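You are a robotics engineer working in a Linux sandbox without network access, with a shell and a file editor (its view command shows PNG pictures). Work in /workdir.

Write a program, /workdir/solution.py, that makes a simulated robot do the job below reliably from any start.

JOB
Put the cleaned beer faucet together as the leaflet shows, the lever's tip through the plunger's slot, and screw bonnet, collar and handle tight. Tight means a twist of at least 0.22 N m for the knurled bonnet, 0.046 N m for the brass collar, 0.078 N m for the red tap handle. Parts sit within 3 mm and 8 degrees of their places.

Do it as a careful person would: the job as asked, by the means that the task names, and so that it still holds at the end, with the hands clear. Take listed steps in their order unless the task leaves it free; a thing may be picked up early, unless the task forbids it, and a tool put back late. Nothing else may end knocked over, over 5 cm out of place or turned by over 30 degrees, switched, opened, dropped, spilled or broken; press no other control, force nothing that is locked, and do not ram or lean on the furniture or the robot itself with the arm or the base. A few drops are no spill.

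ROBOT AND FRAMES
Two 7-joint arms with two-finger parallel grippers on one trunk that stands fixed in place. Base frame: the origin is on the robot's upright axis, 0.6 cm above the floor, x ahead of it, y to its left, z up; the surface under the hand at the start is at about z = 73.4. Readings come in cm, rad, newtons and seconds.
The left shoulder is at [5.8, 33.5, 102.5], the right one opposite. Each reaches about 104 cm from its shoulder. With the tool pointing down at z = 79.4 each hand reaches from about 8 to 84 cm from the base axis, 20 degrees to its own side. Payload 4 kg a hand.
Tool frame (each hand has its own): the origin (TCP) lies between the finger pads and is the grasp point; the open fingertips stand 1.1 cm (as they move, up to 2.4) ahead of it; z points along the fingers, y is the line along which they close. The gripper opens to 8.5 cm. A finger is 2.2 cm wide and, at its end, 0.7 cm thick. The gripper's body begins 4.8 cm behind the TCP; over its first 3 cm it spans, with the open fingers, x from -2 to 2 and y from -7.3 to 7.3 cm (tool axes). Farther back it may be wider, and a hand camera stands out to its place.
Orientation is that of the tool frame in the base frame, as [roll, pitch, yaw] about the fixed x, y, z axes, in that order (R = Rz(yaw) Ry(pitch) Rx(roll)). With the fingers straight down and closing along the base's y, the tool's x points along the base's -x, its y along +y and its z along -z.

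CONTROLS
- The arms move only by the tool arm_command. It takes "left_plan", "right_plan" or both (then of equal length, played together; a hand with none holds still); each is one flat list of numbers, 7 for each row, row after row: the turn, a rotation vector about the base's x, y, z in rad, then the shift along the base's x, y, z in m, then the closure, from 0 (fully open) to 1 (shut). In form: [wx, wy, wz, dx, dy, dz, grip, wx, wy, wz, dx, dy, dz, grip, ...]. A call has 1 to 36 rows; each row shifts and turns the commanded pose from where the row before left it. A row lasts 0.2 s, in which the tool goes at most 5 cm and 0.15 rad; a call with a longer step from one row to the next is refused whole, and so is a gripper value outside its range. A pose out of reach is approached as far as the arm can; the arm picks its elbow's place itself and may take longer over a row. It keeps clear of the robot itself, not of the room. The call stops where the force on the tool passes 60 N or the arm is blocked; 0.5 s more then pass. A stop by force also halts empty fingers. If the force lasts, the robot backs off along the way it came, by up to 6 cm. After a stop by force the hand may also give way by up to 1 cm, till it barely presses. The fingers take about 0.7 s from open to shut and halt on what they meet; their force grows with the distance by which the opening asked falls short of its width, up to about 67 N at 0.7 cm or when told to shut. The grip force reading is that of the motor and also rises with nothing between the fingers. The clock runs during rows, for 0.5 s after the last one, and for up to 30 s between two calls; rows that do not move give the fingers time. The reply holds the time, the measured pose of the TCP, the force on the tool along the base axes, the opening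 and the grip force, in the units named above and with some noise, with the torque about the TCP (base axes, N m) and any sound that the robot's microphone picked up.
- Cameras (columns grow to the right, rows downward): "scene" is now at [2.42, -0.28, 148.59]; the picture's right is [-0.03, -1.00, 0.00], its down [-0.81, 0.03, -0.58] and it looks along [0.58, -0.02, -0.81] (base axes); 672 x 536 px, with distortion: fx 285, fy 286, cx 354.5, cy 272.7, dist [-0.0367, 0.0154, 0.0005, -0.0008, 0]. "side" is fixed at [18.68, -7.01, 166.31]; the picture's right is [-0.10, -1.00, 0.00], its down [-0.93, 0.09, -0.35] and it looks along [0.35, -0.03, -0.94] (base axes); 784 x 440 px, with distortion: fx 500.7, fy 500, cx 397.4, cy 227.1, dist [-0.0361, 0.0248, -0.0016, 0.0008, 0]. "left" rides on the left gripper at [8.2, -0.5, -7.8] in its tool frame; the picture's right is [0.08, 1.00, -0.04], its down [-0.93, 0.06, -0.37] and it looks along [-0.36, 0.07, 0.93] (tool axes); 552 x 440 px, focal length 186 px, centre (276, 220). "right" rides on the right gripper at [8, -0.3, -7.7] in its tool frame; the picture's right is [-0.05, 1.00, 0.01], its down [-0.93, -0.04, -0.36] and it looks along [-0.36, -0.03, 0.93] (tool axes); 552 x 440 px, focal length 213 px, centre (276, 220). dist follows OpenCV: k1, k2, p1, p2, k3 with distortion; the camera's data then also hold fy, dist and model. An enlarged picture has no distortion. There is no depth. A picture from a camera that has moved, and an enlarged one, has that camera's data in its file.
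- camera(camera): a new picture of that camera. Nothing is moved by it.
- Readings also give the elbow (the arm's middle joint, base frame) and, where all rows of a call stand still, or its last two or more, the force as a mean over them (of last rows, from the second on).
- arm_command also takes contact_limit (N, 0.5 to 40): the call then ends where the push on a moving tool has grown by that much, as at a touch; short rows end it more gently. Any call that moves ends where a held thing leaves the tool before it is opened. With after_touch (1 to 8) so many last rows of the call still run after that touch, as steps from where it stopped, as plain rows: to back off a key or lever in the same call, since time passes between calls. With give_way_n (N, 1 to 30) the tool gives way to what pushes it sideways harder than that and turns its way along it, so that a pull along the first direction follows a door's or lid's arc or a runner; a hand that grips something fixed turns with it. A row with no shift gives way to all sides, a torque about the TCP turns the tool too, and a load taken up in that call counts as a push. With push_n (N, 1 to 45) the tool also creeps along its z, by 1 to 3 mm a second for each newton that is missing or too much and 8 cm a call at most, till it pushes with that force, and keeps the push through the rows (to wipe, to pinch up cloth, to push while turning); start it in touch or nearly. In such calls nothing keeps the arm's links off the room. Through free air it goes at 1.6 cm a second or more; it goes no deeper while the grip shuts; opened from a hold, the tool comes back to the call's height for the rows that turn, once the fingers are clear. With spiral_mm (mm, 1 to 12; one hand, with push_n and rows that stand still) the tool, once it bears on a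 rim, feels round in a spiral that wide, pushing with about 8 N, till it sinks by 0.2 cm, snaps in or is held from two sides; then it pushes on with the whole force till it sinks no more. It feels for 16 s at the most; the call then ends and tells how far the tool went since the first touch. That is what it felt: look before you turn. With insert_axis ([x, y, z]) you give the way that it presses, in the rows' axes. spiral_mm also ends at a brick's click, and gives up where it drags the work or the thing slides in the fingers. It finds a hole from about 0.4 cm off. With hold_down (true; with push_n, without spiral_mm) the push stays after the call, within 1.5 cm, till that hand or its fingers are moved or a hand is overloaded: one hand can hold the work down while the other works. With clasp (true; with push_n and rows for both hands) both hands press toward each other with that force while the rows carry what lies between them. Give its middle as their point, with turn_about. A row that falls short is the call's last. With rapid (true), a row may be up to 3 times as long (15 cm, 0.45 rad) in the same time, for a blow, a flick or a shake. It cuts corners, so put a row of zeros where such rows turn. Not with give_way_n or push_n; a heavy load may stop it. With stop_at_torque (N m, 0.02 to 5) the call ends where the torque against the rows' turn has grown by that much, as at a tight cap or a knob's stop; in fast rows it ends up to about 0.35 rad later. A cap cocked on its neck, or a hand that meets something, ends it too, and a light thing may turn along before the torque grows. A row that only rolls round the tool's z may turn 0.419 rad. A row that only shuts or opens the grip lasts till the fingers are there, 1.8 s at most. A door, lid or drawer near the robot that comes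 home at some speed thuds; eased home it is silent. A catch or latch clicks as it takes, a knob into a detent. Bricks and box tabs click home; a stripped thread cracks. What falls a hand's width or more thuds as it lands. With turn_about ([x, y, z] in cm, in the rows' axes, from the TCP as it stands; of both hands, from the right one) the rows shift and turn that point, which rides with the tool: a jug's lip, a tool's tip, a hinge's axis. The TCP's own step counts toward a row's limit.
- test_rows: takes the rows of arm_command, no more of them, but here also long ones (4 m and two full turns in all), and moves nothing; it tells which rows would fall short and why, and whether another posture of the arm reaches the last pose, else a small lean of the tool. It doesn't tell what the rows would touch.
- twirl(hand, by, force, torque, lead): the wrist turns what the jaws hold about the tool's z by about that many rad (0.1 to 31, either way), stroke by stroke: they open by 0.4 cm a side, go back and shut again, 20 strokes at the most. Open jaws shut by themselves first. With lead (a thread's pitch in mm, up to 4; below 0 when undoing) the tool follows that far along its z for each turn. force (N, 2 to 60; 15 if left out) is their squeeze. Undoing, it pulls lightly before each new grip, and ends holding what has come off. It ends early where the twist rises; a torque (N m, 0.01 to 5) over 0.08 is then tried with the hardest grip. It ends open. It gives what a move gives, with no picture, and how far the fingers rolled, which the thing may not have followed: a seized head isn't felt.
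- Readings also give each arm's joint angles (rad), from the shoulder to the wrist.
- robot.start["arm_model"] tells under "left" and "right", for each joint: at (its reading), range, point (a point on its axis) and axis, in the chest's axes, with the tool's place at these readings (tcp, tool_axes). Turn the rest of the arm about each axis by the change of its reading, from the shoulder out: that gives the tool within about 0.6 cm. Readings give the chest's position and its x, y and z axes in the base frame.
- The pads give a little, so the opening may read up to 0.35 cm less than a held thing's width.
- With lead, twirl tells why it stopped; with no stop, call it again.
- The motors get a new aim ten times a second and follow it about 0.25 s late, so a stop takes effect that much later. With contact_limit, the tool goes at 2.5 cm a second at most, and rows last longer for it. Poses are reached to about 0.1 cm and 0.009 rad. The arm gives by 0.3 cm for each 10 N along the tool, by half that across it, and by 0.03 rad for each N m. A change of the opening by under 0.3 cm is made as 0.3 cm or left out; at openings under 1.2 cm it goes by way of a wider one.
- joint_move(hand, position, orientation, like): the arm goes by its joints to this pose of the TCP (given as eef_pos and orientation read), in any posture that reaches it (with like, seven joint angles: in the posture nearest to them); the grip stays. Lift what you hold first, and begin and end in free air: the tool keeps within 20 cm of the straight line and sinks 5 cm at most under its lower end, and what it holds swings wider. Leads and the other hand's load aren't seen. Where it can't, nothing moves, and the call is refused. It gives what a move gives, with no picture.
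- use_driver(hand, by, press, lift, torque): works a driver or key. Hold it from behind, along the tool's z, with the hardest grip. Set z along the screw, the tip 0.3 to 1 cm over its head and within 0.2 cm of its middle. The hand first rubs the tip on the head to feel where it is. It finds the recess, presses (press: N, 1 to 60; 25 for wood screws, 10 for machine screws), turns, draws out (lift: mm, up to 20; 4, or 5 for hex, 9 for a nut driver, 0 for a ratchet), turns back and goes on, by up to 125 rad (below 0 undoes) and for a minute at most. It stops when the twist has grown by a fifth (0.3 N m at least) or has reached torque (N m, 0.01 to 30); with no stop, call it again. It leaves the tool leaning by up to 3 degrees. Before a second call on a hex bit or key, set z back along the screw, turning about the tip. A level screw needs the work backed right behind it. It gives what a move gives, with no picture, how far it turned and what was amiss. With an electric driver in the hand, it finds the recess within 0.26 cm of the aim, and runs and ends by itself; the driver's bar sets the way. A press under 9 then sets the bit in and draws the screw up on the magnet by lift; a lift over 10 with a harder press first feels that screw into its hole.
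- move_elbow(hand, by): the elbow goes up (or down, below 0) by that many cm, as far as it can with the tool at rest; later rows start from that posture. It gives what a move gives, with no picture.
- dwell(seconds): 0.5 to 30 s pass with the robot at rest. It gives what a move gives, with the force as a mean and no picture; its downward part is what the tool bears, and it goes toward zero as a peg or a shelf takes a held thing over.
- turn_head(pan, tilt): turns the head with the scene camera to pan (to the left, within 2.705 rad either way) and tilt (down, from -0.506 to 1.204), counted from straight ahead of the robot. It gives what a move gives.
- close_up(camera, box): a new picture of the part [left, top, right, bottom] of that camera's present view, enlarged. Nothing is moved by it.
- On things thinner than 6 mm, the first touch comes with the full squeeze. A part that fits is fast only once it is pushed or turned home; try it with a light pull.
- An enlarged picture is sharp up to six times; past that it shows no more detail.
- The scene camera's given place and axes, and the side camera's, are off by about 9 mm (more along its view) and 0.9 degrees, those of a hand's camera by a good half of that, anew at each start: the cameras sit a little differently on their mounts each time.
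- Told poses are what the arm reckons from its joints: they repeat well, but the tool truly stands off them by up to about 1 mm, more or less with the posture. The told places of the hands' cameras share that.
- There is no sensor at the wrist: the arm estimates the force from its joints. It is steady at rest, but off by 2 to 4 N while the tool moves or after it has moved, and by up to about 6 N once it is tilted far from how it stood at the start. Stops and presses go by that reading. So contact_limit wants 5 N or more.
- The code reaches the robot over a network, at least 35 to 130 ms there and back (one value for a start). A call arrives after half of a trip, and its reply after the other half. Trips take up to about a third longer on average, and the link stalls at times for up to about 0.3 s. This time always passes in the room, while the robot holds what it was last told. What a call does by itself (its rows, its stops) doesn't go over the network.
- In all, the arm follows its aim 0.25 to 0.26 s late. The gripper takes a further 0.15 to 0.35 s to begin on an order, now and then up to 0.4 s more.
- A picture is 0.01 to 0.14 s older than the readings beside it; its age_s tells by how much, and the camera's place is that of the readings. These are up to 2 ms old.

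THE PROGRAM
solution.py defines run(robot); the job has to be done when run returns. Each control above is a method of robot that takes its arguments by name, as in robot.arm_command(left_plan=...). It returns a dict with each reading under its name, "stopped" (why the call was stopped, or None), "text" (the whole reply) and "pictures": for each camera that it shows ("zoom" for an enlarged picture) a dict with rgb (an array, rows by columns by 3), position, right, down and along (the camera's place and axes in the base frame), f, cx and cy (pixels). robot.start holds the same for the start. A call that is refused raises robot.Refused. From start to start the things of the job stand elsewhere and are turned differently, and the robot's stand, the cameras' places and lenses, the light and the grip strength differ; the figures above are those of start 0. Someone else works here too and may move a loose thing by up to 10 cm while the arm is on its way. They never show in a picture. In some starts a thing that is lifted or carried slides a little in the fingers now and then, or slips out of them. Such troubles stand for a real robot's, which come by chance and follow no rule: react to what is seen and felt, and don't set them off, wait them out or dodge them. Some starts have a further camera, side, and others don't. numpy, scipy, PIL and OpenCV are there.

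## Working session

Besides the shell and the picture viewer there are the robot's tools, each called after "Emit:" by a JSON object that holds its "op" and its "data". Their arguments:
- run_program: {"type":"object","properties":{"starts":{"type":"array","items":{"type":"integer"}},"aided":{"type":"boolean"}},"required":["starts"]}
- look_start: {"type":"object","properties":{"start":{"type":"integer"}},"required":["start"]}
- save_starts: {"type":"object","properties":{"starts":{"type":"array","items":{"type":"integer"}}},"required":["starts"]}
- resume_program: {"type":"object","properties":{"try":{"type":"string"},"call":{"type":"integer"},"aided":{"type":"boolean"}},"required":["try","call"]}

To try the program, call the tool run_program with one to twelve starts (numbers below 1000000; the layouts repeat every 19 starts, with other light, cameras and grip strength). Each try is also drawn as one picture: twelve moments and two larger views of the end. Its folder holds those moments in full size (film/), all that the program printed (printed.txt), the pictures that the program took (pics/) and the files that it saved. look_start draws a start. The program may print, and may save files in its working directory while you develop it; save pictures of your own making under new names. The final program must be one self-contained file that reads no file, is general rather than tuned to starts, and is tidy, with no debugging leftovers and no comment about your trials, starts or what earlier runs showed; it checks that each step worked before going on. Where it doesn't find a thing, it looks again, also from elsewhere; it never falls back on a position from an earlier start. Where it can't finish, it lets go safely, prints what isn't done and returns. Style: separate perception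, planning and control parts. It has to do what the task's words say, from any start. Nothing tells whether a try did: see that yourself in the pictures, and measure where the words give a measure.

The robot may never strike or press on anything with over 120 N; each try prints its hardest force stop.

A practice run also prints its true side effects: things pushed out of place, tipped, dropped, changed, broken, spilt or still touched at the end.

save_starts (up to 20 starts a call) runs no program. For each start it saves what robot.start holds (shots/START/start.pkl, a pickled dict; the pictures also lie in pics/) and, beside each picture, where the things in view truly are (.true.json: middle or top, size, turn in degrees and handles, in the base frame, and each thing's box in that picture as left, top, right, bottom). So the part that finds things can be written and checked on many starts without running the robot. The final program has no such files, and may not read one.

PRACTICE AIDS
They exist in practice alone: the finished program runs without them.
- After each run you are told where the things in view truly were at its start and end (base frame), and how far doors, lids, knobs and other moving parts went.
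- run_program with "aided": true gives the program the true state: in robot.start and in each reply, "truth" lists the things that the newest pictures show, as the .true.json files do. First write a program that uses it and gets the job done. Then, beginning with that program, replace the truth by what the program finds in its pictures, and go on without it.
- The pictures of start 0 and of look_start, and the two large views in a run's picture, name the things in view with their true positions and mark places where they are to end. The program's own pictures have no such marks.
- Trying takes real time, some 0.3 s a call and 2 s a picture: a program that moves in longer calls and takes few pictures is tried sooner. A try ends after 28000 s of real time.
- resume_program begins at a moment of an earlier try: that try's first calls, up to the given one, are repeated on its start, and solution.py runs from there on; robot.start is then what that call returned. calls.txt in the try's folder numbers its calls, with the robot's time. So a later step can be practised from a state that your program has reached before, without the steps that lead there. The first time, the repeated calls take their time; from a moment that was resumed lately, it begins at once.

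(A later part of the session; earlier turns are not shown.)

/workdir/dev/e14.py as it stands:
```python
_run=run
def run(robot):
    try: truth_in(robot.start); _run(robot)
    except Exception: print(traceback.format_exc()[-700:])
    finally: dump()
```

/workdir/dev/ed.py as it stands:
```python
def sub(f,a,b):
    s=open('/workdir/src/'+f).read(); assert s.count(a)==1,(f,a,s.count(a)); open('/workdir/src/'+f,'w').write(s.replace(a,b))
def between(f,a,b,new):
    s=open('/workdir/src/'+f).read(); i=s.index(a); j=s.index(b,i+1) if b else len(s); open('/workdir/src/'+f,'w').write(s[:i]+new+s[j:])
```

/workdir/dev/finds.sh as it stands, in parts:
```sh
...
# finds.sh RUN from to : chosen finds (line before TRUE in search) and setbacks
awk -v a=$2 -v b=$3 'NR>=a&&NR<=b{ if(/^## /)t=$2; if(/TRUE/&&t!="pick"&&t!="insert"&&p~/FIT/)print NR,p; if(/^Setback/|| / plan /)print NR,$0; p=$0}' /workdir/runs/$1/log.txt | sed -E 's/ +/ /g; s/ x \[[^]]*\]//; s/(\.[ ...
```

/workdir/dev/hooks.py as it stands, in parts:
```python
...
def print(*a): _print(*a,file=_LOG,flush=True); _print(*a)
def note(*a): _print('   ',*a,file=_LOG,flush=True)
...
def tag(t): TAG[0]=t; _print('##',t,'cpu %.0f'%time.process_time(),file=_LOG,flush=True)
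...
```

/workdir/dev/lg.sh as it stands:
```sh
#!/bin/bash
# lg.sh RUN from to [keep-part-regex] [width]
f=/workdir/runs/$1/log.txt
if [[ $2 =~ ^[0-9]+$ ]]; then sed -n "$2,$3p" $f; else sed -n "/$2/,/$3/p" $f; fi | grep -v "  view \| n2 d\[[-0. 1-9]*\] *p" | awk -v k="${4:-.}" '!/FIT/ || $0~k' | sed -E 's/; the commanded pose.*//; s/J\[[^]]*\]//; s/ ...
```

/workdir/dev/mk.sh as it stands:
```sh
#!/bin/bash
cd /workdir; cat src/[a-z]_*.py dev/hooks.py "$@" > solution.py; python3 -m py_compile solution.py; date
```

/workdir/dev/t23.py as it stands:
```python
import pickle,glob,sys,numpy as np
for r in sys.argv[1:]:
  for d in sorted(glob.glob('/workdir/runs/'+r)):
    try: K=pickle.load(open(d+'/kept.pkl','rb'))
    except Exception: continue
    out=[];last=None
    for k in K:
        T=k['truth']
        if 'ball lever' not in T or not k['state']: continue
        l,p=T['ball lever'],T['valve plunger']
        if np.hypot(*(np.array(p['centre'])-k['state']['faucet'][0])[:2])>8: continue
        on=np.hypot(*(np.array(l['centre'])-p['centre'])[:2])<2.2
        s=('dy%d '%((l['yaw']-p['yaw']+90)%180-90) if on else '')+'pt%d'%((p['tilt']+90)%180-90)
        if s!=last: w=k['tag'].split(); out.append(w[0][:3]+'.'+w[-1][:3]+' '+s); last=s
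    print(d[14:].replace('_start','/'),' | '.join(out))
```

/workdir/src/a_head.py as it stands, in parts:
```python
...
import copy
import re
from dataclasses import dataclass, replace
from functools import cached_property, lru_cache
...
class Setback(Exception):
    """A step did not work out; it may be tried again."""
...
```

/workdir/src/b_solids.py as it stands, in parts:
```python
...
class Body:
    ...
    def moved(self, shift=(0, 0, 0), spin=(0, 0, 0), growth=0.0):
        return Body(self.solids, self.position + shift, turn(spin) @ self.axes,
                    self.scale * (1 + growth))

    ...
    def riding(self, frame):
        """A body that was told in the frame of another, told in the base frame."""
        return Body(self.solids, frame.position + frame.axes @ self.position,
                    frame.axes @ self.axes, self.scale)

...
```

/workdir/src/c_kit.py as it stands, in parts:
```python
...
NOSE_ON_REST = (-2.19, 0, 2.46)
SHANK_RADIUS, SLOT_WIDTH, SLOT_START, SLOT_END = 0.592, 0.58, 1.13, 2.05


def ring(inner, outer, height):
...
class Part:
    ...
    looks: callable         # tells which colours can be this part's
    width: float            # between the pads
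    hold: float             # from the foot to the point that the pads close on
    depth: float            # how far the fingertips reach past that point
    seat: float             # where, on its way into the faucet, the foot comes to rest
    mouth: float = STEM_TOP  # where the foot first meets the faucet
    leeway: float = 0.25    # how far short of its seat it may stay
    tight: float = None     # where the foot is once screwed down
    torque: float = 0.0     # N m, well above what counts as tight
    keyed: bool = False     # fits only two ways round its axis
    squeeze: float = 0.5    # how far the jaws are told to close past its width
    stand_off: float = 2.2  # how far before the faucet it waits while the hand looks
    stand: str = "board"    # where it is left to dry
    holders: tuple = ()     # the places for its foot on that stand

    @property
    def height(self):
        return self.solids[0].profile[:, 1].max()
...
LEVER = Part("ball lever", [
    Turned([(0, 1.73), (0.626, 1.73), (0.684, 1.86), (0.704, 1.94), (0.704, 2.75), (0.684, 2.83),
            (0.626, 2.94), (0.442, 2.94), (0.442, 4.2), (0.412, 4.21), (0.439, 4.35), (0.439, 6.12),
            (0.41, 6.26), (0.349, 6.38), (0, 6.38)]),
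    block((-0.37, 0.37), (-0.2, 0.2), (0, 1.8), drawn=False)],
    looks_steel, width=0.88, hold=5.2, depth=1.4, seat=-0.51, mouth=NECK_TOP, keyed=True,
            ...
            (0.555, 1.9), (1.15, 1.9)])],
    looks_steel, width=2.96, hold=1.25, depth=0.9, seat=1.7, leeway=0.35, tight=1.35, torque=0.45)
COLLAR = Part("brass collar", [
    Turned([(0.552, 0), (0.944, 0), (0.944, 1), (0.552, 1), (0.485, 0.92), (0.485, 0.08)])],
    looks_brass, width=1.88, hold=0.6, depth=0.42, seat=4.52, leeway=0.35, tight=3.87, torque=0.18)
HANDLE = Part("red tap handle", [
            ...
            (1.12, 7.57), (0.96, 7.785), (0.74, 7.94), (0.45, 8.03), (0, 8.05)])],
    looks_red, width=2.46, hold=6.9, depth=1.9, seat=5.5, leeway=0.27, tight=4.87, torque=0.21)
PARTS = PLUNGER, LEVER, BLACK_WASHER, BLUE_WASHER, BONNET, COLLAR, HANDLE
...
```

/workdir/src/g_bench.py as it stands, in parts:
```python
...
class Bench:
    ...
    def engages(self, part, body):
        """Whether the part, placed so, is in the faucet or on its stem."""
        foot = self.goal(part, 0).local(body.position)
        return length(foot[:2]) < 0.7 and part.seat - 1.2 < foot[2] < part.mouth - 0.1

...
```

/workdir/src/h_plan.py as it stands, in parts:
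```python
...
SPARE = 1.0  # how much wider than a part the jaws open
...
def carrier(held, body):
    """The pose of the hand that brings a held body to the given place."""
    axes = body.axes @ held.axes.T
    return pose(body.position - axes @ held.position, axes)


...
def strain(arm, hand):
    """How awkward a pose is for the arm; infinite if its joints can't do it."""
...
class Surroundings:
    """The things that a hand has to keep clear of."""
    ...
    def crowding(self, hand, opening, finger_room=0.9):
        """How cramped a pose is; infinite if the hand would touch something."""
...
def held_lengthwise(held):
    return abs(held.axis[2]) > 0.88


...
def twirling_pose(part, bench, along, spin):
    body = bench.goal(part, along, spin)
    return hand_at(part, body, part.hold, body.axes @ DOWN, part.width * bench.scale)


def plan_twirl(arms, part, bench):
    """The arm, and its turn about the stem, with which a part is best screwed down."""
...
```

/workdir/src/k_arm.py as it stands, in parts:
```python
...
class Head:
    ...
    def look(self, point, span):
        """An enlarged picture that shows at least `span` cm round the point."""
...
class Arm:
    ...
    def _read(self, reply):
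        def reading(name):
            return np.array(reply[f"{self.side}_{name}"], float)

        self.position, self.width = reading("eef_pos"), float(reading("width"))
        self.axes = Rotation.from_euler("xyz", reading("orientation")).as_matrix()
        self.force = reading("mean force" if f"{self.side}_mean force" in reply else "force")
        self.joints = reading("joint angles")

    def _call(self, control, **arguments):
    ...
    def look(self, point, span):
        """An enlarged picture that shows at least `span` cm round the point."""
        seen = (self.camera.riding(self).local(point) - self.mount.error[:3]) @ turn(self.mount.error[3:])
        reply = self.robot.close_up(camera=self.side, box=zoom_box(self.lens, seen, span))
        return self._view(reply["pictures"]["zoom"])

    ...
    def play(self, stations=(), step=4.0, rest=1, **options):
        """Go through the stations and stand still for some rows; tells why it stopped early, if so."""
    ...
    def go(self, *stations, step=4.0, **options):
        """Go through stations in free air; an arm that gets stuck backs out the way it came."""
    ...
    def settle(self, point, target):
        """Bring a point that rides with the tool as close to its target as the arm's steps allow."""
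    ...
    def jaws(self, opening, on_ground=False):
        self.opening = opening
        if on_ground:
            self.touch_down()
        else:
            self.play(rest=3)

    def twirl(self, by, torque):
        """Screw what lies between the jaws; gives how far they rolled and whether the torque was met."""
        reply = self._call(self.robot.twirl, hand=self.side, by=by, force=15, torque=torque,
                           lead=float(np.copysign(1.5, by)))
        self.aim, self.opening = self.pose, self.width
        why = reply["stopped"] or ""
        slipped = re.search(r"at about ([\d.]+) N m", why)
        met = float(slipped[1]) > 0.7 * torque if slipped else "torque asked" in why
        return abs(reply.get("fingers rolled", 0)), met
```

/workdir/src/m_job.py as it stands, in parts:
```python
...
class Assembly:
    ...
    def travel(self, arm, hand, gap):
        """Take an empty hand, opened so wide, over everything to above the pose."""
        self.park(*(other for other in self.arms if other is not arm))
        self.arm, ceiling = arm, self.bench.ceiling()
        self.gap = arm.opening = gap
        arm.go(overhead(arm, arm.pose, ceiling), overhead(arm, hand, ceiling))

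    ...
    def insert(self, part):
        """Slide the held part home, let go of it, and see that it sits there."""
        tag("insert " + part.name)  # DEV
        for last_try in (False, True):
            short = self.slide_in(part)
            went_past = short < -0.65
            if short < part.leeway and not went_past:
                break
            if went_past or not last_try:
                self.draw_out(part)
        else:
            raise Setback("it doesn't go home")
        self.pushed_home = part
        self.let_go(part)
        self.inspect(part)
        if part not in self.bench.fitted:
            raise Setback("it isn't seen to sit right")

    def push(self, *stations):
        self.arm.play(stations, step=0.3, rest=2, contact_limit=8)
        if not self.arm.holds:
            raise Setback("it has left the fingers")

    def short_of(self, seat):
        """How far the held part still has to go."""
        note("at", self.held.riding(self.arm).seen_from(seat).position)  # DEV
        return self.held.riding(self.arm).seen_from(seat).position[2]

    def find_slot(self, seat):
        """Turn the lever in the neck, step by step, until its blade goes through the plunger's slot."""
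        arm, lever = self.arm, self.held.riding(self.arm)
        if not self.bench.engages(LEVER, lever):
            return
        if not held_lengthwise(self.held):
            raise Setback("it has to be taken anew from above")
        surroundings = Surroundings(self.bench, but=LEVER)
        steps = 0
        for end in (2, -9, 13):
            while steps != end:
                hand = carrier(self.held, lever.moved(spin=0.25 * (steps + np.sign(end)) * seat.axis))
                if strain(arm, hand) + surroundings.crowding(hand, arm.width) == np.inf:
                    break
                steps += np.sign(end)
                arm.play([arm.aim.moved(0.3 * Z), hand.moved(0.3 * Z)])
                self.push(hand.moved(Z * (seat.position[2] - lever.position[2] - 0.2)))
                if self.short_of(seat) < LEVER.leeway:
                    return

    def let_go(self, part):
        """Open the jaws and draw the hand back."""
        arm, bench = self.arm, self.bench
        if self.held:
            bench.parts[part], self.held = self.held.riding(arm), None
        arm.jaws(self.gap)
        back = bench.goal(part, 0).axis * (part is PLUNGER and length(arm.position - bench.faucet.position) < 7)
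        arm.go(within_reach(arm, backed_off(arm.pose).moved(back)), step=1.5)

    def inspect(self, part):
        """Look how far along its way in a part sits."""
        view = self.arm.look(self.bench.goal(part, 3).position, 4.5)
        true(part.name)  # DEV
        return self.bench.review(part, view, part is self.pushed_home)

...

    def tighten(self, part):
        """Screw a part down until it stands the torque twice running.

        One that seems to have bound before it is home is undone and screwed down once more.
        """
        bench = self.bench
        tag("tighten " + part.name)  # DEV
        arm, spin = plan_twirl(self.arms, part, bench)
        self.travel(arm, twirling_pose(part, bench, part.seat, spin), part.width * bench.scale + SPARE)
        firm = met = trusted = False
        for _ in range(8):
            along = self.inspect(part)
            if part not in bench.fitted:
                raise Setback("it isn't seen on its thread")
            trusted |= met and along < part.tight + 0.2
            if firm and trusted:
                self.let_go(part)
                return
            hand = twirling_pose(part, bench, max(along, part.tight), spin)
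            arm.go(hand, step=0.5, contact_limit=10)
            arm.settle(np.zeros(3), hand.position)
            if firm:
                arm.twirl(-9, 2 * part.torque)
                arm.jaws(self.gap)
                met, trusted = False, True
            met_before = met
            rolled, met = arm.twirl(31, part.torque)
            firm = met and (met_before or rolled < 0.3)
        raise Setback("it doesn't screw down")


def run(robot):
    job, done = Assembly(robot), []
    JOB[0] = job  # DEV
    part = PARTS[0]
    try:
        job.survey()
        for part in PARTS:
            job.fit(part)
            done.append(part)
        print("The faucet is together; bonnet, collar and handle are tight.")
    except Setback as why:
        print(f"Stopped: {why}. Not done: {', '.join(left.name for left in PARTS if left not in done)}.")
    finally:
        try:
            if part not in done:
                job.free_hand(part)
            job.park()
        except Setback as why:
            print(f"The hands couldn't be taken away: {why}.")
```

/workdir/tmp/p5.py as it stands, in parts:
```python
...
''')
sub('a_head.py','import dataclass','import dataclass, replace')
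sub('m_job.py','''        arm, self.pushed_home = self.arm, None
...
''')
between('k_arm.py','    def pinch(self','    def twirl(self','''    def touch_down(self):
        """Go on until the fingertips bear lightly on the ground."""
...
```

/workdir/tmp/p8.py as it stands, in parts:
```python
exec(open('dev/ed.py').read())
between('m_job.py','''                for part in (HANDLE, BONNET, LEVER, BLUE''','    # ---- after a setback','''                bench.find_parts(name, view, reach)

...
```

```bash
cd /workdir && python3 - <<'E'
exec(open('dev/ed.py').read())
sub('c_kit.py',"    torque: float = 0.0     # N m, well above what counts as tight\n",
"    torque: float = 0.0     # N m that count as tight\n    firm: float = 0.0       # N m that it is given; the bonnet has to bear what is put on the others\n")
sub('c_kit.py',"leeway=0.35, tight=1.35, torque=0.45)","leeway=0.35, tight=1.35, torque=0.22, firm=0.9)")
sub('c_kit.py',"tight=3.87, torque=0.18)","tight=3.87, torque=0.046, firm=0.18)")
sub('c_kit.py',"tight=4.87, torque=0.21)","tight=4.87, torque=0.078, firm=0.25)")
sub('k_arm.py',"""        self.force = reading("mean force" if f"{self.side}_mean force" in reply else "force")
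        self.joints = reading("joint angles")
""","""        self.force = reading("mean force" if f"{self.side}_mean force" in reply else "force")  # DEV
        self.moment, self.joints = reading("moment"), reading("joint angles")
""")
between('k_arm.py',"    def twirl(self, by, torque):",None,'''    def twirl(self, by, torque):
        """Screw what lies between the jaws; tells whether it has bound."""
        reply = self._call(self.robot.twirl, hand=self.side, by=by, force=15, torque=torque,
                           lead=float(np.copysign(1.5, by)))
        self.aim, self.opening = self.pose, self.width
        return bool(reply["stopped"])

    def twist(self, by):
        """Turn what lies between the jaws a little on, with the hardest grip; gives the torque that it stood.

        The arm's estimate is steady only at rest, so it is read before and after the jaws open.
        """
        opening = self.opening
        self.jaws(0)
        self.play([self.aim.moved(spin=by * self.aim.axis)], rest=2)
        loaded = self.moment
        self.jaws(opening)
        return float((self.moment - loaded) @ self.aim.axis)


''')
sub('a_head.py',"import re\n","")
between('m_job.py',"    def tighten(self, part):","def run(robot):",'''    def tighten(self, part):
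        """Screw a part down until it binds, and draw it tight.

        One that seems to bind before it is home is undone and screwed down once more.
        """
        bench = self.bench
        tag("tighten " + part.name)  # DEV
        arm, spin = plan_twirl(self.arms, part, bench)
        self.travel(arm, twirling_pose(part, bench, part.seat, spin), part.width * bench.scale + SPARE)
        binds, undone = 0, False
        for _ in range(8):
            along = self.inspect(part)
            if part not in bench.fitted:
                raise Setback("it isn't seen on its thread")
            hand = twirling_pose(part, bench, max(along, part.tight), spin)
            arm.go(hand, step=0.5, contact_limit=10)
            arm.settle(np.zeros(3), hand.position)
            home = undone or along < part.tight + 0.2
            if binds and home and self.draw_tight(part):
                self.let_go(part)
                return
            if binds > 1 and not home:
                arm.twirl(-9, 0.9)
                arm.jaws(self.gap)
                undone = True
            binds = binds + 1 if arm.twirl(31, min(part.firm, 0.45)) else 0
        raise Setback("it doesn't screw down")

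    def draw_tight(self, part):
        """Turn the part on in small steps until it is firm; tells whether it is amply tight."""
        for _ in range(6):
            torque = self.arm.twist(0.05 + 0.15 * part.firm)
            twisted(self.arm, part, torque)  # DEV
            if torque > part.firm:
                break
        print(f"The {part.name} stands {torque:.2f} N m.")
        return torque > 1.5 * part.torque


''')
sub('m_job.py',"""        self.pushed_home = part
        self.let_go(part)
""","""        self.pushed_home = part
        if part is LEVER:
            self.square_up()
        self.let_go(part)
""")
between('m_job.py',"    def find_slot(self, seat):","    def let_go(self, part):",'''    def turned(self, lever, angle):
        """The hand's pose that turns the held lever about its axis; None if it can't get there."""
        hand = carrier(self.held, lever.moved(spin=angle * lever.axis))
        cost = strain(self.arm, hand) + Surroundings(self.bench, but=LEVER).crowding(hand, self.arm.width)
        return hand if cost < np.inf else None

    def find_slot(self, seat):
        """Turn the lever in the neck, step by step, until its blade goes through the plunger's slot."""
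        arm, lever = self.arm, self.held.riding(self.arm)
        if not self.bench.engages(LEVER, lever):
            return
        if not held_lengthwise(self.held):
            raise Setback("it has to be taken anew from above")
        steps = 0
        for end in (2, -9, 13):
            while steps != end and (hand := self.turned(lever, 0.25 * (steps + np.sign(end)))):
                steps += np.sign(end)
                arm.play([arm.aim.moved(0.3 * Z), hand.moved(0.3 * Z)])
                self.push(hand.moved(Z * (seat.position[2] - lever.position[2] - 0.2)))
                if self.short_of(seat) < LEVER.leeway:
                    return

    def square_up(self):
        """Turn the lever until it slips in the pads, which sets the slot upright, and half its play back."""
        lever = self.held.riding(self.arm.aim)
        for sign in (1, -1):
            stations = [self.turned(lever, sign * share * BLADE_PLAY) for share in (0.55, 1.1, 1.65, 2.2, 1.5)]
            if all(stations):
                self.arm.play([*stations[:-1], stations[-2], stations[-2], stations[-1]])
                return

''')
sub('c_kit.py',"SHANK_RADIUS, SLOT_WIDTH, SLOT_START, SLOT_END = 0.592, 0.58, 1.13, 2.05\n","SHANK_RADIUS, SLOT_WIDTH, SLOT_START, SLOT_END = 0.592, 0.58, 1.13, 2.05\nBLADE_PLAY = 0.19  # how far the lever can turn either way in the slot\n")
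open('dev/hooks.py','a').write('''
def twisted(arm,part,torque):
    if TRUTH:
        arm.look(arm.position-5*Z,7); y=lambda n:TRUTH[n]['yaw']
        note('TWIST',part.name,'%.2f'%torque,'rel %d'%((y(part.name)-y('ball lever'))%360),'dy%d pt%d'%((y('ball lever')-y('valve plunger')+90)%180-90,TRUTH['valve plunger']['tilt']))
''')
E
grep -n "\.force\b" src/*.py; grep -n "re\.\(search\|sub\|match\)" src/*.py; grep -n "def moved" -A8 src/b_solids.py; python3 --version
```

```text
src/k_arm.py:78:        self.force = reading("mean force" if f"{self.side}_mean force" in reply else "force")  # DEV
150:    def moved(self, shift=(0, 0, 0), spin=(0, 0, 0), growth=0.0):
151-        return Body(self.solids, self.position + shift, turn(spin) @ self.axes,
152-                    self.scale * (1 + growth))
153-
154-    def swung(self, spin, pivot):
155-        return self.moved((turn(spin) - np.eye(3)) @ (self.position - pivot), spin)
156-
157-    def seen_from(self, frame):
158-        """The same body, told in the frame of another."""
Python 3.13.15
```

```bash
cd /workdir && python3 - <<'E'
exec(open('dev/ed.py').read())
sub('m_job.py',"""            stations = [self.turned(lever, sign * share * BLADE_PLAY) for share in (0.55, 1.1, 1.65, 2.2, 1.5)]
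            if all(stations):
                self.arm.play([*stations[:-1], stations[-2], stations[-2], stations[-1]])
                return
""","""            *forth, back = (self.turned(lever, sign * share * BLADE_PLAY) for share in (0.7, 1.4, 2.1, 1.45))
            if all(forth) and back:
                self.arm.play(forth)
                self.arm.play([back])
                return
""")
E
dev/mk.sh dev/e14.py; python3 -c "import ast;ast.parse(open('solution.py').read())"
```

```text
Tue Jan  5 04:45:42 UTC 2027
```

Emit:
{"op": "run_program", "data": {"starts": [155,156,157,158,159,160], "aided": true}}

```text
start 155: the program ran to its end; ended at 1211 s after 456 calls; force stops 0; side effects: none; picture: runs/043_start155/film.png
truly, at the start (base frame, cm): valve plunger middle [61.1, -45.6, 75.9], turned -107.0 degrees; ball lever middle [58.6, -14.3, 77.7], turned -136.0 degrees; black ball washer middle [54.5, -10.2, 75.5], turned -150.0 degrees; blue friction washer middle [58.7, -6.5, 75.4], turned -129.0 degrees; knurled bonnet middle [63.8, -2.8, 75.4], turned -160.0 degrees; brass collar middle [62.5, -8.4, 74.8], turned 60.0 degrees; red tap handle middle [66.6, -6.6, 78.4], turned 49.0 degrees; plunger rest middle [61.4, -44.7, 74.6], turned -107.0 degrees; white spacer middle [35.3, -69.1, 75.1], turned -83.0 degrees
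truly, at the end (base frame, cm): valve plunger middle [58.7, -28.2, 81.3], turned -102.0 degrees; ball lever middle [59.0, -26.7, 84.1], turned -96.0 degrees; black ball washer middle [59.0, -26.7, 84.0], turned -121.0 degrees; blue friction washer middle [59.0, -26.7, 84.4], turned 155.0 degrees; knurled bonnet middle [59.0, -26.7, 83.8], turned -90.0 degrees; brass collar middle [59.0, -26.7, 85.8], turned -33.0 degrees; red tap handle middle [59.0, -26.7, 90.4], turned -89.0 degrees; white spacer middle [35.3, -69.1, 75.1], turned -83.0 degrees; white spacer middle [36.3, -81.5, 75.1], turned -143.0 degrees; scrap tray middle [57.6, -73.4, 74.9], turned -95.0 degrees; plunger rest middle [61.4, -44.7, 74.6], turned -107.0 degrees; rubber bumper middle [34.1, -85.8, 74.3], turned -102.0 degrees; rubber bumper middle [41.9, -87.5, 74.3], turned -102.0 degrees; black rod grip middle [51.7, -89.5, 77.0], turned -102.0 degrees
Setback with the black ball washer: the black ball washer isn't where it was.
The knurled bonnet stands 0.25 N m.
The knurled bonnet stands 0.22 N m.
The knurled bonnet stands 0.29 N m.
The knurled bonnet stands 0.32 N m.
The knurled bonnet stands 0.21 N m.
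The knurled bonnet stands 0.43 N m.
The brass collar stands 0.47 N m.
The red tap handle stands 0.58 N m.
The faucet is together; bonnet, collar and handle are tight.

start 156: the program ran to its end; ended at 797 s after 252 calls; force stops 0; side effects: none; picture: runs/043_start156/film.png
truly, at the start (base frame, cm): valve plunger middle [69.9, -23.8, 77.2], turned -65.0 degrees; ball lever middle [70.4, 10.3, 79.1], turned -99.0 degrees; black ball washer middle [64.4, 11.3, 76.8], turned 113.0 degrees; blue friction washer middle [65.4, 16.9, 76.7], turned 84.0 degrees; knurled bonnet middle [64.9, 23.1, 76.7], turned -153.0 degrees; brass collar middle [71.5, 14.3, 76.0], turned -95.0 degrees; red tap handle middle [71.9, 23.6, 79.8], turned 175.0 degrees; drying board middle [68.3, 16.6, 76.1], turned -99.0 degrees; plunger rest middle [69.4, -22.9, 75.8], turned -65.0 degrees; white spacer middle [51.3, -44.8, 76.4], turned -83.0 degrees
truly, at the end (base frame, cm): valve plunger middle [61.9, -2.7, 82.9], turned -94.0 degrees; ball lever middle [62.0, -1.0, 85.8], turned -90.0 degrees; black ball washer middle [62.0, -1.1, 85.7], turned 39.0 degrees; blue friction washer middle [62.0, -1.1, 86.2], turned 88.0 degrees; knurled bonnet middle [62.0, -1.1, 85.6], turned -138.0 degrees; brass collar middle [62.0, -1.0, 87.6], turned -35.0 degrees; red tap handle middle [62.0, -1.0, 92.5], turned -143.0 degrees; rubber bumper middle [45.1, -62.9, 75.6], turned -95.0 degrees; white spacer middle [50.9, -55.1, 76.4], turned -85.0 degrees; rubber bumper middle [53.0, -63.6, 75.6], turned -95.0 degrees; white spacer middle [51.3, -44.8, 76.4], turned -83.0 degrees; black rod grip middle [63.0, -64.4, 78.2], turned -95.0 degrees; scrap tray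 middle [62.7, -46.2, 75.9], turned -67.0 degrees; red player middle [42.0, -89.1, 75.6], turned -95.0 degrees; red player middle [50.0, -89.7, 75.6], turned -95.0 degrees
The knurled bonnet stands 0.89 N m.
The brass collar stands 0.77 N m.
The red tap handle stands 1.01 N m.
The faucet is together; bonnet, collar and handle are tight.

start 157: the program ran to its end; ended at 820 s after 261 calls; force stops 0; side effects: none; picture: runs/043_start157/film.png
truly, at the start (base frame, cm): valve plunger middle [61.4, -37.0, 76.2], turned -93.0 degrees; ball lever middle [73.4, 2.5, 77.9], turned -46.0 degrees; black ball washer middle [69.6, -1.3, 75.8], turned -25.0 degrees; blue friction washer middle [66.0, 2.5, 75.7], turned -36.0 degrees; knurled bonnet middle [63.7, 5.5, 75.7], turned -121.0 degrees; brass collar middle [69.9, 5.4, 75.1], turned -23.0 degrees; red tap handle middle [66.7, 8.9, 78.5], turned -97.0 degrees; plunger rest middle [61.4, -36.1, 74.9], turned -93.0 degrees; white spacer middle [42.1, -49.8, 75.7], turned -150.0 degrees; drying board middle [67.8, 4.4, 75.1], turned -46.0 degrees
truly, at the end (base frame, cm): valve plunger middle [59.0, -9.4, 81.3], turned -94.0 degrees; ball lever middle [59.2, -7.9, 83.9], turned -88.0 degrees; black ball washer middle [59.2, -7.9, 83.9], turned -2.0 degrees; blue friction washer middle [59.1, -8.0, 84.2], turned -54.0 degrees; knurled bonnet middle [59.1, -7.9, 83.7], turned -42.0 degrees; brass collar middle [59.2, -7.9, 85.6], turned 121.0 degrees; red tap handle middle [59.2, -7.9, 89.9], turned 137.0 degrees; white spacer middle [44.6, -60.9, 75.7], turned -74.0 degrees; white spacer middle [42.1, -49.8, 75.7], turned -150.0 degrees; rubber bumper middle [45.5, -73.6,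 74.7], turned -101.0 degrees; scrap tray middle [56.8, -55.5, 75.1], turned -71.0 degrees; rubber bumper middle [50.1, -75.4, 74.7], turned -131.0 degrees; black rod grip middle [65.3, -71.6, 77.8], turned -100.0 degrees; plunger rest middle [61.4, -36.1, 74.9], turned -93.0 degrees
The knurled bonnet stands 0.97 N m.
The brass collar stands 0.49 N m.
The red tap handle stands 0.89 N m.
The faucet is together; bonnet, collar and handle are tight.

start 158: the program ran to its end; ended at 1137 s after 380 calls; force stops 0; side effects: none; picture: runs/043_start158/film.png
truly, at the start (base frame, cm): valve plunger middle [59.6, -27.4, 77.3], turned -59.0 degrees; ball lever middle [55.9, 2.8, 79.2], turned -71.0 degrees; black ball washer middle [48.5, 6.5, 76.9], turned -96.0 degrees; blue friction washer middle [50.4, 1.0, 76.8], turned 123.0 degrees; knurled bonnet middle [45.7, 10.0, 76.8], turned 155.0 degrees; brass collar middle [52.2, 8.5, 76.1], turned 99.0 degrees; red tap handle middle [51.8, 16.3, 79.9], turned 180.0 degrees; plunger rest middle [59.1, -26.6, 76.0], turned -59.0 degrees; drying board middle [51.3, 7.3, 76.2], turned -71.0 degrees; white spacer middle [50.1, -59.0, 76.5], turned -129.0 degrees
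truly, at the end (base frame, cm): valve plunger middle [62.2, -10.3, 82.9], turned -86.0 degrees; ball lever middle [62.1, -8.6, 85.8], turned -83.0 degrees; black ball washer middle [62.1, -8.6, 85.8], turned -128.0 degrees; blue friction washer middle [62.1, -8.6, 86.2], turned 120.0 degrees; knurled bonnet middle [62.1, -8.7, 85.6], turned -134.0 degrees; brass collar middle [62.1, -8.6, 87.6], turned -53.0 degrees; red tap handle middle [62.1, -8.6, 92.4], turned -154.0 degrees; white spacer middle [50.1, -59.0, 76.5], turned -129.0 degrees; white spacer middle [57.0, -66.2, 76.5], turned -103.0 degrees; rubber bumper middle [53.6, -72.2, 75.7], turned -87.0 degrees; rubber bumper middle [61.5, -71.8, 75.7], turned -87.0 degrees; scrap tray middle [69.5, -51.2, 76.1], turned -80.0 degrees; black rod grip middle [71.5, -71.2, 78.7], turned -87.0 degrees; plunger rest middle [59.1, -26.6, 76.0], turned -59.0 degrees
The knurled bonnet stands 0.98 N m.
The brass collar stands 0.45 N m.
Setback with the red tap handle: it doesn't go home.
Setback with the red tap handle: it doesn't go home.
Setback with the red tap handle: it doesn't go home.
The red tap handle stands 0.81 N m.
The faucet is together; bonnet, collar and handle are tight.

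start 159: the program ran to its end; ended at 780 s after 270 calls; force stops 0; side effects: none; picture: runs/043_start159/film.png
truly, at the start (base frame, cm): valve plunger middle [50.1, -25.9, 77.2], turned -94.0 degrees; ball lever middle [61.7, 10.9, 78.9], turned -75.0 degrees; black ball washer middle [56.8, 9.5, 76.9], turned 108.0 degrees; blue friction washer middle [55.5, 14.6, 76.8], turned -74.0 degrees; knurled bonnet middle [53.3, 18.7, 76.8], turned 72.0 degrees; brass collar middle [61.1, 13.8, 76.2], turned -28.0 degrees; red tap handle middle [60.0, 22.5, 79.5], turned 4.0 degrees; plunger rest middle [50.2, -25.0, 76.0], turned -94.0 degrees; drying board middle [57.9, 15.2, 76.2], turned -75.0 degrees
truly, at the end (base frame, cm): valve plunger middle [58.5, -2.7, 82.2], turned -95.0 degrees; ball lever middle [58.6, -1.2, 84.8], turned -89.0 degrees; black ball washer middle [58.6, -1.3, 84.7], turned 106.0 degrees; blue friction washer middle [58.6, -1.2, 85.1], turned -94.0 degrees; knurled bonnet middle [58.6, -1.3, 84.5], turned 72.0 degrees; brass collar middle [58.6, -1.2, 86.3], turned 89.0 degrees; red tap handle middle [58.6, -1.2, 90.6], turned 121.0 degrees; white spacer middle [37.7, -59.6, 76.7], turned -134.0 degrees; rubber bumper middle [44.1, -65.6, 75.9], turned -42.0 degrees; rubber bumper middle [51.4, -63.9, 75.9], turned -71.0 degrees; white spacer middle [46.1, -44.3, 76.7], turned -64.0 degrees; black rod grip middle [58.6, -62.3, 79.0], turned -134.0 degrees; scrap tray middle [54.1, -52.7, 76.4], turned -68.0 degrees; red player middle [37.8, -89.1, 76.0], turned -95.0 degrees; red player middle [45.8, -89.8, 76.0], turned -95.0 degrees; plunger rest middle [50.2, -25.0, 76.0], turned -95.0 degrees
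The knurled bonnet stands 0.65 N m.
The brass collar stands 0.31 N m.
The red tap handle stands 0.90 N m.
The faucet is together; bonnet, collar and handle are tight.

start 160: the program ran to its end; ended at 820 s after 242 calls; force stops 0; side effects: none; picture: runs/043_start160/film.png
truly, at the start (base frame, cm): valve plunger middle [77.9, -14.0, 76.3], turned -100.0 degrees; ball lever middle [60.5, 28.4, 78.2], turned -81.0 degrees; black ball washer middle [54.6, 27.4, 75.9], turned -101.0 degrees; blue friction washer middle [54.0, 33.3, 75.8], turned 127.0 degrees; knurled bonnet middle [52.9, 40.3, 75.8], turned -177.0 degrees; brass collar middle [60.2, 34.9, 75.1], turned 128.0 degrees; red tap handle middle [57.5, 38.3, 78.9], turned 166.0 degrees; drying board middle [56.8, 33.6, 75.2], turned -81.0 degrees
truly, at the end (base frame, cm): valve plunger middle [66.2, 9.8, 81.9], turned -83.0 degrees; ball lever middle [65.9, 11.4, 84.8], turned -80.0 degrees; black ball washer middle [65.9, 11.4, 84.7], turned -102.0 degrees; blue friction washer middle [66.0, 11.5, 85.1], turned 151.0 degrees; knurled bonnet middle [66.0, 11.4, 84.5], turned -123.0 degrees; brass collar middle [65.9, 11.4, 86.5], turned -173.0 degrees; red tap handle middle [65.9, 11.4, 91.3], turned -135.0 degrees; white spacer middle [56.0, -50.9, 75.5], turned -135.0 degrees; rubber bumper middle [60.5, -52.5, 74.7], turned -84.0 degrees; white spacer middle [57.9, -35.7, 75.5], turned -51.0 degrees; rubber bumper middle [68.5, -51.7, 74.7], turned -84.0 degrees; drying board middle [56.7, 33.7, 75.2], turned -82.0 degrees; red player middle [62.3, -78.7, 74.8], turned -84.0 degrees; red player middle [70.2, -77.9, 74.8], turned -84.0 degrees
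The knurled bonnet stands 1.24 N m.
The brass collar stands 0.80 N m.
The red tap handle stands 1.01 N m.
The faucet is together; bonnet, collar and handle are tight.
```

```bash
cd /workdir && python3 dev/t23.py '043*'; for s in 155 156 157 158 159 160; do grep TWIST runs/043_start$s/log.txt | sed -E 's/ +TWIST [a-z]+ (tap )?(.)[a-z]+ /\2/; s/ rel /@/; s/ dy.*//' | tr '\n' ' '; echo; done; dev/lg.sh 043_start155 "tighten knurled" "stands" XX 200 | sed -n 8,26p
```

```text
043/155 ins.plu pt1 | ins.plu pt11 | ins.lev dy0 pt11 | ins.lev dy5 pt0 | ins.was dy6 pt2
043/156 ins.plu pt1 | ins.plu pt2 | ins.lev dy1 pt2 | ins.lev dy4 pt1
043/157 ins.plu pt1 | ins.plu pt5 | ins.lev dy1 pt5 | ins.lev dy6 pt1
043/158 ins.plu pt0 | ins.plu pt5 | ins.lev dy0 pt5 | ins.lev dy4 pt0 | tig.bon dy3 pt0
043/159 ins.plu pt2 | ins.plu pt4 | ins.lev dy1 pt4 | ins.lev dy7 pt1 | ins.was dy6 pt1
043/160 ins.plu pt1 | ins.plu pt3 | ins.lev dy0 pt3 | ins.lev dy4 pt1 | ins.was dy3 pt0 | ins.was dy3 pt1
b0.29@13 b0.58@13 b0.43@12 b0.18@12 b0.36@12 b0.25@12 b0.39@12 b0.33@12 b0.46@11 b0.16@11 b0.49@11 b0.22@11 b0.44@10 b0.27@9 b0.41@9 b0.12@9 b0.45@9 b0.29@9 b0.28@9 b0.31@9 b0.59@8 b0.28@8 b0.41@8 b0.32@8 b0.33@8 b0.00@8 b0.56@7 b0.39@7 b0.33@7 b0.21@7 b0.42@7 b0.17@7 b0.38@7 b0.10@6 b0.37@6 b0.43@6 c0.00@63 c0.09@63 c0.02@63 c0.00@63 c0.47@63 h0.58@7 
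b0.53@328 b0.74@323 b0.84@316 b0.86@313 b0.35@312 b0.89@312 c0.77@55 h1.01@307 
b0.56@60 b0.74@55 b0.81@53 b0.97@46 c0.49@209 h0.89@225 
b0.44@318 b0.08@318 b0.90@314 b0.73@310 b0.43@309 b0.98@309 c0.15@30 c0.45@30 h0.81@289 
b0.52@177 b0.76@170 b0.54@163 b0.67@162 b0.70@162 b0.65@161 c0.31@178 h0.90@210 
b0.53@331 b0.69@324 b1.24@317 c0.80@267 h1.01@305 
 along bonnet 1.34
 [539.1] r n27 d[0.05 0.07 -0.1] cl10 p[58.98 -26.6 85.48] lean[0.00 -0.00] yaw-1.78 f[-1.7 -0.7 1.5] w4.52 g0.1 
 [542.8] r n3 d[0. 0. 0.] p[58.99 -26.54 85.38] lean[0.00 -0.00] yaw-1.78 f[1. 0.9 1.3] w3.04 g37.6 
 [544.3] r n4 d[0. 0. 0.] p[59.06 -26.5 85.4] lean[0.00 -0.00] yaw-1.95 f[2.5 -1.5 1.] w3.04 g38.0 
 [545.9] r n3 d[0. 0. 0.] p[58.93 -26.49 85.38] lean[0.00 0.00] yaw-1.96 f[0.4 -1.8 -0.5] w4.56 g0.0 
 TWIST bonnet 0.29 rel 13 dy6 pt2
 [547.7] r n3 d[0. 0. 0.] p[59.02 -26.52 85.37] lean[0.00 -0.00] yaw-1.96 f[-0.2 0.9 0.9] w3.04 g37.9 
 [549.1] r n4 d[0. 0. 0.] p[59.02 -26.55 85.37] lean[0.00 -0.00] yaw-2.13 f[2.8 -1.4 -0.4] w3.0 g37.9 
 [550.7] r n3 d[0. 0. 0.] p[58.92 -26.5 85.39] lean[0.00 -0.00] yaw-2.14 f[0.6 -0.4 -0.2] w4.52 g0.1 
 TWIST bonnet 0.58 rel 13 dy6 pt2
 [552.8] r n3 d[0. 0. 0.] p[59.01 -26.56 85.4] lean[0.00 -0.00] yaw-2.14 f[0.1 -0.6 1.5] w3.0 g38.1 
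 [554.2] r n4 d[0. 0. 0.] p[59.02 -26.56 85.4] lean[0.00 -0.00] yaw-2.32 f[2.5 -1.3 0.2] w3.08 g37.5 
 [556.0] r n3 d[0. 0. 0.] p[58.94 -26.53 85.45] lean[0.00 -0.00] yaw-2.33 f[0.2 -0. 0.8] w4.56 g0.1 
 TWIST bonnet 0.43 rel 12 dy6 pt2
 [558.0] r n3 d[0. 0. 0.] p[58.98 -26.6 85.44] lean[0.00 -0.00] yaw-2.33 f[0.4 -0.6 1.3] w3.08 g38.1 
 [559.5] r n4 d[0. 0. 0.] p[59. -26.6 85.42] lean[0.00 -0.00] yaw-2.51 f[4. -3.1 1.7] w3.04 g37.8 
 [561.3] r n3 d[0. 0. 0.] p[58.95 -26.54 85.38] lean[0.00 -0.00] yaw-2.52 f[1.1 -1.3 1.3] w4.52 g0.0 
 TWIST bonnet 0.18 rel 12 dy6 pt2
 [563.3] r n3 d[0. 0. 0.] p[58.99 -26.6 85.4] lean[0.00 -0.00] yaw-2.52 f[0.7 -0.9 1.6] w3.0 g37.8 
```

```bash
cd /workdir && python3 - <<'E'
exec(open('dev/ed.py').read())
sub('m_job.py',"(0.7, 1.4, 2.1, 1.45)","(0.7, 1.4, 2.1, 1.3)")
between('m_job.py',"    def draw_tight(self, part):","def run(robot):",'''    def draw_tight(self, part):
        """Turn the part on in small steps until it is firm, or the pads slip; tells whether it is amply tight."""
        torque = 0.0
        for _ in range(6):
            torque = max(torque, self.arm.twist(0.02 + 0.16 * part.firm))
            twisted(self.arm, part, torque)  # DEV
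            if torque > part.firm:
                break
        print(f"The {part.name} stands {torque:.2f} N m.")
        return torque > 1.5 * part.torque


''')
E
dev/lg.sh 043_start158 "insert red" "Setback" "handle|stem|other" 190 | head -42; grep -o "the [a-z]* hand.*" runs/043_start158/log.txt | grep -v "force on the tool" | cut -c1-260 | head -8
```

```text
## insert handle cpu 121
 [650.2] r n32 d[6.31 -25.3 14.6] p[58.04 -9.11 100.33] lean[0. -0.00] yaw-1.52 f[0.1 1.8 -1.3] w2.56 g23.5 
 [651.4] r n3 d[4. 0.2 -1.] p[62.08 -8.89 99.28] lean[0. -0.00] yaw-1.52 f[-0.8 2.2 0.8] w2.56 g23.5 
 FIT held other [0.02 0.02 7.61] z [0.00 0. -1.] sup0.79 
 TRUE handle ([62.1, -8.8, 95.8], 153.0, 0, [91.6, 100.1])
 FIT handle [62.13 -8.86 91.66] z [-0.00 0.00 1.] sup0.00 ERR[0.02 -0.06 0.11]
 FIT stem [62.11 -8.72 84.88] z [-0.00 -0.00 1.] sup0.89 
 FIT stem [62.11 -8.72 84.88] z [-0.00 -0.00 1.] sup0.89 
 [654.7] r n2 d[-0.03 0.02 -2.17] cl12 p[62.05 -8.93 97.08] lean[0. -0.00] yaw-1.52 f[0.9 1.1 2.3] w2.56 g23.7 
 [657.6] r n14 d[0.02 0.01 -1.69] cl8 p[62.07 -8.68 96.69] lean[0.00 -0.00] yaw-1.52 f[0.4 1.3 3.3] w2.56 g23.7 stopped in row 7 (right hand): CONTACT
 at [-0.04 0.07 0.33]
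 [674.8] r n3 d[0. 0. 0.] {'push_n': 8, 'spiral_mm': 3, 'insert_axis': [-0.0, -0.0, -1.0]} p[62.07 -8.68 96.66] lean[0.00 -0.00] yaw-1.52 f[0.1 2.1 9.1] w2.56 g23.8 the right tool went since
 at [-0.05 0.08 0.30]
 [676.2] r n4 d[0. 0. 1.14] cl20 p[61.99 -8.76 97.62] lean[-0.00 0.00] yaw-1.52 f[-0.4 0.4 -1.6] w2.56 g23.1 
 [678.0] r n6 d[-3.98 -0.28 2.26] p[57.99 -9.04 99.72] lean[-0.00 0.00] yaw-1.52 f[-0.8 1.1 -1.] w2.56 g23.6 
 [680.2] r n3 d[4. 0.2 -1.] p[62.11 -8.77 99.03] lean[0.00 0.00] yaw-1.52 f[-0.8 1.7 1.4] w2.56 g23.6 
 FIT held other [0.03 0.01 7.59] z [-0.00 0. -1.] sup0.82 
 TRUE handle ([62.1, -8.7, 95.6], 152.0, 0, [91.4, 99.9])
 FIT handle [62.08 -8.69 91.43] z [0.00 -0.00 1.] sup0.00 ERR[0.01 -0.02 0.08]
 FIT stem [62.09 -8.75 84.77] z [-0.00 -0.00 1.] sup0.81 
 FIT stem [62.09 -8.75 84.77] z [-0.00 -0.00 1.] sup0.81 
 [683.5] r n2 d[-0.01 -0.04 -2.04] cl12 p[62.14 -8.77 97.07] lean[0.00 0.00] yaw-1.52 f[-1.6 2.1 1.7] w2.56 g23.0 
 [689.3] r n14 d[0.01 0.03 -1.69] cl8 p[62.11 -8.7 96.66] lean[0.00 0.00] yaw-1.52 f[-2.3 1.9 1.5] w2.56 g23.7 stopped in row 6 (right hand): CONTACT
 at [-0.07 0.12 0.43]
 [706.6] r n3 d[0. 0. 0.] {'push_n': 8, 'spiral_mm': 3, 'insert_axis': [-0.0, -0.0, -1.0]} p[62.07 -8.71 96.65] lean[0.01 -0.00] yaw-1.53 f[-0.6 0.6 7.6] w2.56 g23.2 the right tool went sinc
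 at [-0.06 0.14 0.42]
Setback with the handle: it doesn't go home.
## insert handle cpu 126
 [739.8] r n21 d[4.92 9.68 15.32] p[58.02 -8.95 99.96] lean[0.00 0.00] yaw-1.51 f[-0.8 1.8 -1.1] w2.56 g23.6 
 [741.1] r n3 d[3.99 0.21 -1.] p[62. -8.75 98.87] lean[0.00 0.00] yaw-1.52 f[-1.2 0.8 0.2] w2.56 g24.4 
 FIT held other [0.02 0.03 7.49] z [0.00 -0.00 -1.] sup0.79 
 TRUE handle ([62.0, -8.6, 95.6], 167.0, 0, [91.4, 99.9])
 FIT handle [61.96 -8.71 91.37] z [0.00 0. 1.] sup0.00 ERR[-0.01 -0.11 0.01]
 FIT stem [62.11 -8.75 84.77] z [-0.00 -0.00 1.] sup0.78 
 FIT stem [62.11 -8.75 84.77] z [-0.00 -0.00 1.] sup0.78 
 [744.3] r n2 d[0.01 -0.1 -2.06] cl12 p[62.02 -8.83 96.84] lean[0.00 0.00] yaw-1.52 f[-1.6 1.3 0.8] w2.56 g23.7 
 [749.2] r n14 d[0. 0.03 -1.69] cl8 p[62.1 -8.73 96.49] lean[0.00 0.00] yaw-1.52 f[-1.1 1.4 0.4] w2.56 g23.7 stopped in row 7 (right hand): CONTACT
 at [-0.05 0.07 0.36]
 [766.4] r n3 d[0. 0. 0.] {'push_n': 8, 'spiral_mm': 3, 'insert_axis': [-0.0, -0.0, -1.0]} p[62.08 -8.74 96.47] lean[0.00 0.00] yaw-1.50 f[-1.4 1.1 6.9] w2.56 g24.0 the right tool went since
 at [-0.04 0.09 0.34]
 [767.9] r n4 d[0. 0. 1.09] cl20 p[61.78 -9.16 96.91] lean[-0. 0.00] yaw-1.53 f[-0.4 -0.4 -0.1] w2.56 g24.1 
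 [769.0] r n3 d[0.3 0.42 0.65] cl20 p[62.06 -8.76 97.63] lean[0.01 -0.00] yaw-1.50 f[-1.6 0.9 -0.6] w2.56 g24.3 
```

```bash
cd /workdir && grep -n "draw_tight" src/m_job.py | head -3; cat dev/t14.py; python3 dev/t14.py 037 043 2>&1 | cut -c1-200 | tail -30; grep "FIT faucet" runs/043_start158/log.txt | sed -E 's/.*FIT faucet \[[-0-9. ]* ([0-9.]+) *\] x.* s([0-9.]+) sup([0-9.]+).*/\1(\3)/' | tr '\n' ' '; grep -m2 "FIT faucet\|FIT rough" runs/043_start158/log.txt; grep -o "the right tool went.*" runs/043_start158/log.txt | cut -c1-230 | head -3
```

```text
417:            if binds and home and self.draw_tight(part):
427:    def draw_tight(self, part):
import sys,re,glob,collections,numpy as np
A=collections.defaultdict(list)
for pat in sys.argv[1:]:
  for f in sorted(glob.glob(f'/workdir/runs/{pat}*/log.txt')):
    tag='';n=0; feet={}; s=1; last={}
    for l in open(f):
        if l.startswith('## '): tag=l[3:].rsplit(' cpu',1)[0]; n=0; at=None; tw=False
        if 'FIT faucet' in l: s=float(re.search(r' s([\d.]+) sup',l)[1])
        if l.startswith('    at '): at=float(l.strip().rstrip(']').split()[-1])
        if "'by'" in l: tw='torque' in l.split('|')[-1] or 'N m' in l
        if 'TRUE' in l and tag.startswith('tighten') and '[' in l:
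            feet.setdefault(tag,[]).append(float(re.findall(r'\[([\d.]+), [\d.]+\]',l)[-1]))
        if l.startswith('    along') and 'None' not in l:
            a=float(l.split()[-1]); name=tag.split()[-2][:4]+tag.split()[-1][:4]
            if tag.startswith('insert'): A[name,'seen'].append(a); A[name,'felt'].append(at or 0)
            elif tag.startswith('tighten') and tw and n<4: A[name,'tight'].append(a)
            n+=1
    for t,v in feet.items(): A[t.split()[-2][:4]+t.split()[-1][:4],'travel'].append((v[0]-v[-1])/s)
for k in sorted(A): print(k,len(A[k]),np.percentile(A[k],[0,5,25,50,75,95,100]).round(2))
('ballleve', 'felt') 14 [-0.16 -0.15 -0.04  0.01  0.05  0.07  0.07]
('ballleve', 'seen') 14 [-0.61 -0.58 -0.55 -0.51 -0.51 -0.46 -0.46]
('ballwash', 'felt') 14 [-0.12 -0.09 -0.04 -0.02  0.01  0.06  0.06]
('ballwash', 'seen') 14 [2.24 2.28 2.34 2.38 2.39 2.43 2.49]
('brascoll', 'felt') 14 [-0.17 -0.14 -0.04  0.02  0.09  0.28  0.33]
('brascoll', 'seen') 14 [4.37 4.4  4.47 4.52 4.6  4.71 4.77]
('brascoll', 'tight') 21 [3.77 3.85 3.87 3.87 3.88 3.93 4.02]
('brascoll', 'travel') 14 [0.52 0.53 0.6  0.68 0.71 0.79 0.86]
('fricwash', 'felt') 14 [-0.14 -0.1  -0.05 -0.01  0.01  0.04  0.06]
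('fricwash', 'seen') 14 [2.79 2.79 2.81 2.89 2.89 2.95 3.04]
('knurbonn', 'felt') 14 [-0.1  -0.09 -0.06 -0.03  0.02  0.13  0.16]
('knurbonn', 'seen') 14 [1.64 1.64 1.66 1.7  1.72 1.81 1.91]
('knurbonn', 'tight') 21 [1.16 1.28 1.32 1.34 1.36 1.37 1.37]
('knurbonn', 'travel') 14 [0.31 0.35 0.39 0.4  0.41 0.48 0.5 ]
('taphand', 'felt') 14 [-0.24 -0.19 -0.05  0.04  0.09  0.32  0.5 ]
('taphand', 'seen') 14 [5.27 5.28 5.42 5.49 5.52 5.68 5.77]
('taphand', 'tight') 21 [4.72 4.77 4.78 4.87 4.88 4.92 4.98]
('taphand', 'travel') 14 [0.52 0.55 0.6  0.63 0.7  0.76 0.77]
('valvplun', 'felt') 14 [-0.05 -0.04  0.01  0.02  0.04  0.09  0.12]
('valvplun', 'seen') 14 [-1.63 -1.63 -1.63 -1.62 -1.59 -1.58 -1.58]
83.054(0.71) 83.04(0.74) 83.09(0.69) 83.154(0.66) 83.151(0.77) 83.124(0.71) 83.159(0.65) 83.096(0.71) 83.167(0.71) 83.116(0.72) 83.18(0.77) 83.18(0.74) 83.089(0.76) 83.069(0.75) 82.895(0.76) 82.968(0.81) 82.999(0.81) 83.09(0.81) 83.189(0.70) 82.943(0.66) 82.837(0.74) 82.83(0.76) 82.814(0.74) 82.798(0.72) 82.8(0.75) 82.789(0.75) 82.811(0.71) 82.843(0.68) 82.834(0.72) 82.794(0.64) 83.11(0.71)     FIT rough [62.946 -8.56  81.19 ] x [ 0.06 -1.    0.  ] z [0. 0. 1.] s1.076 sup0.83 
    FIT faucet [62.09  -8.687 83.054] x [ 0.05 -1.    0.  ] z [0. 0. 1.] s1.054 sup0.71 
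the right tool went since the first touch: [0.0, 0.01, -0.03]
the right tool went since the first touch: [-0.03, 0.0, -0.02]
the right tool went since the first touch: [-0.02, -0.01, -0.02]
```

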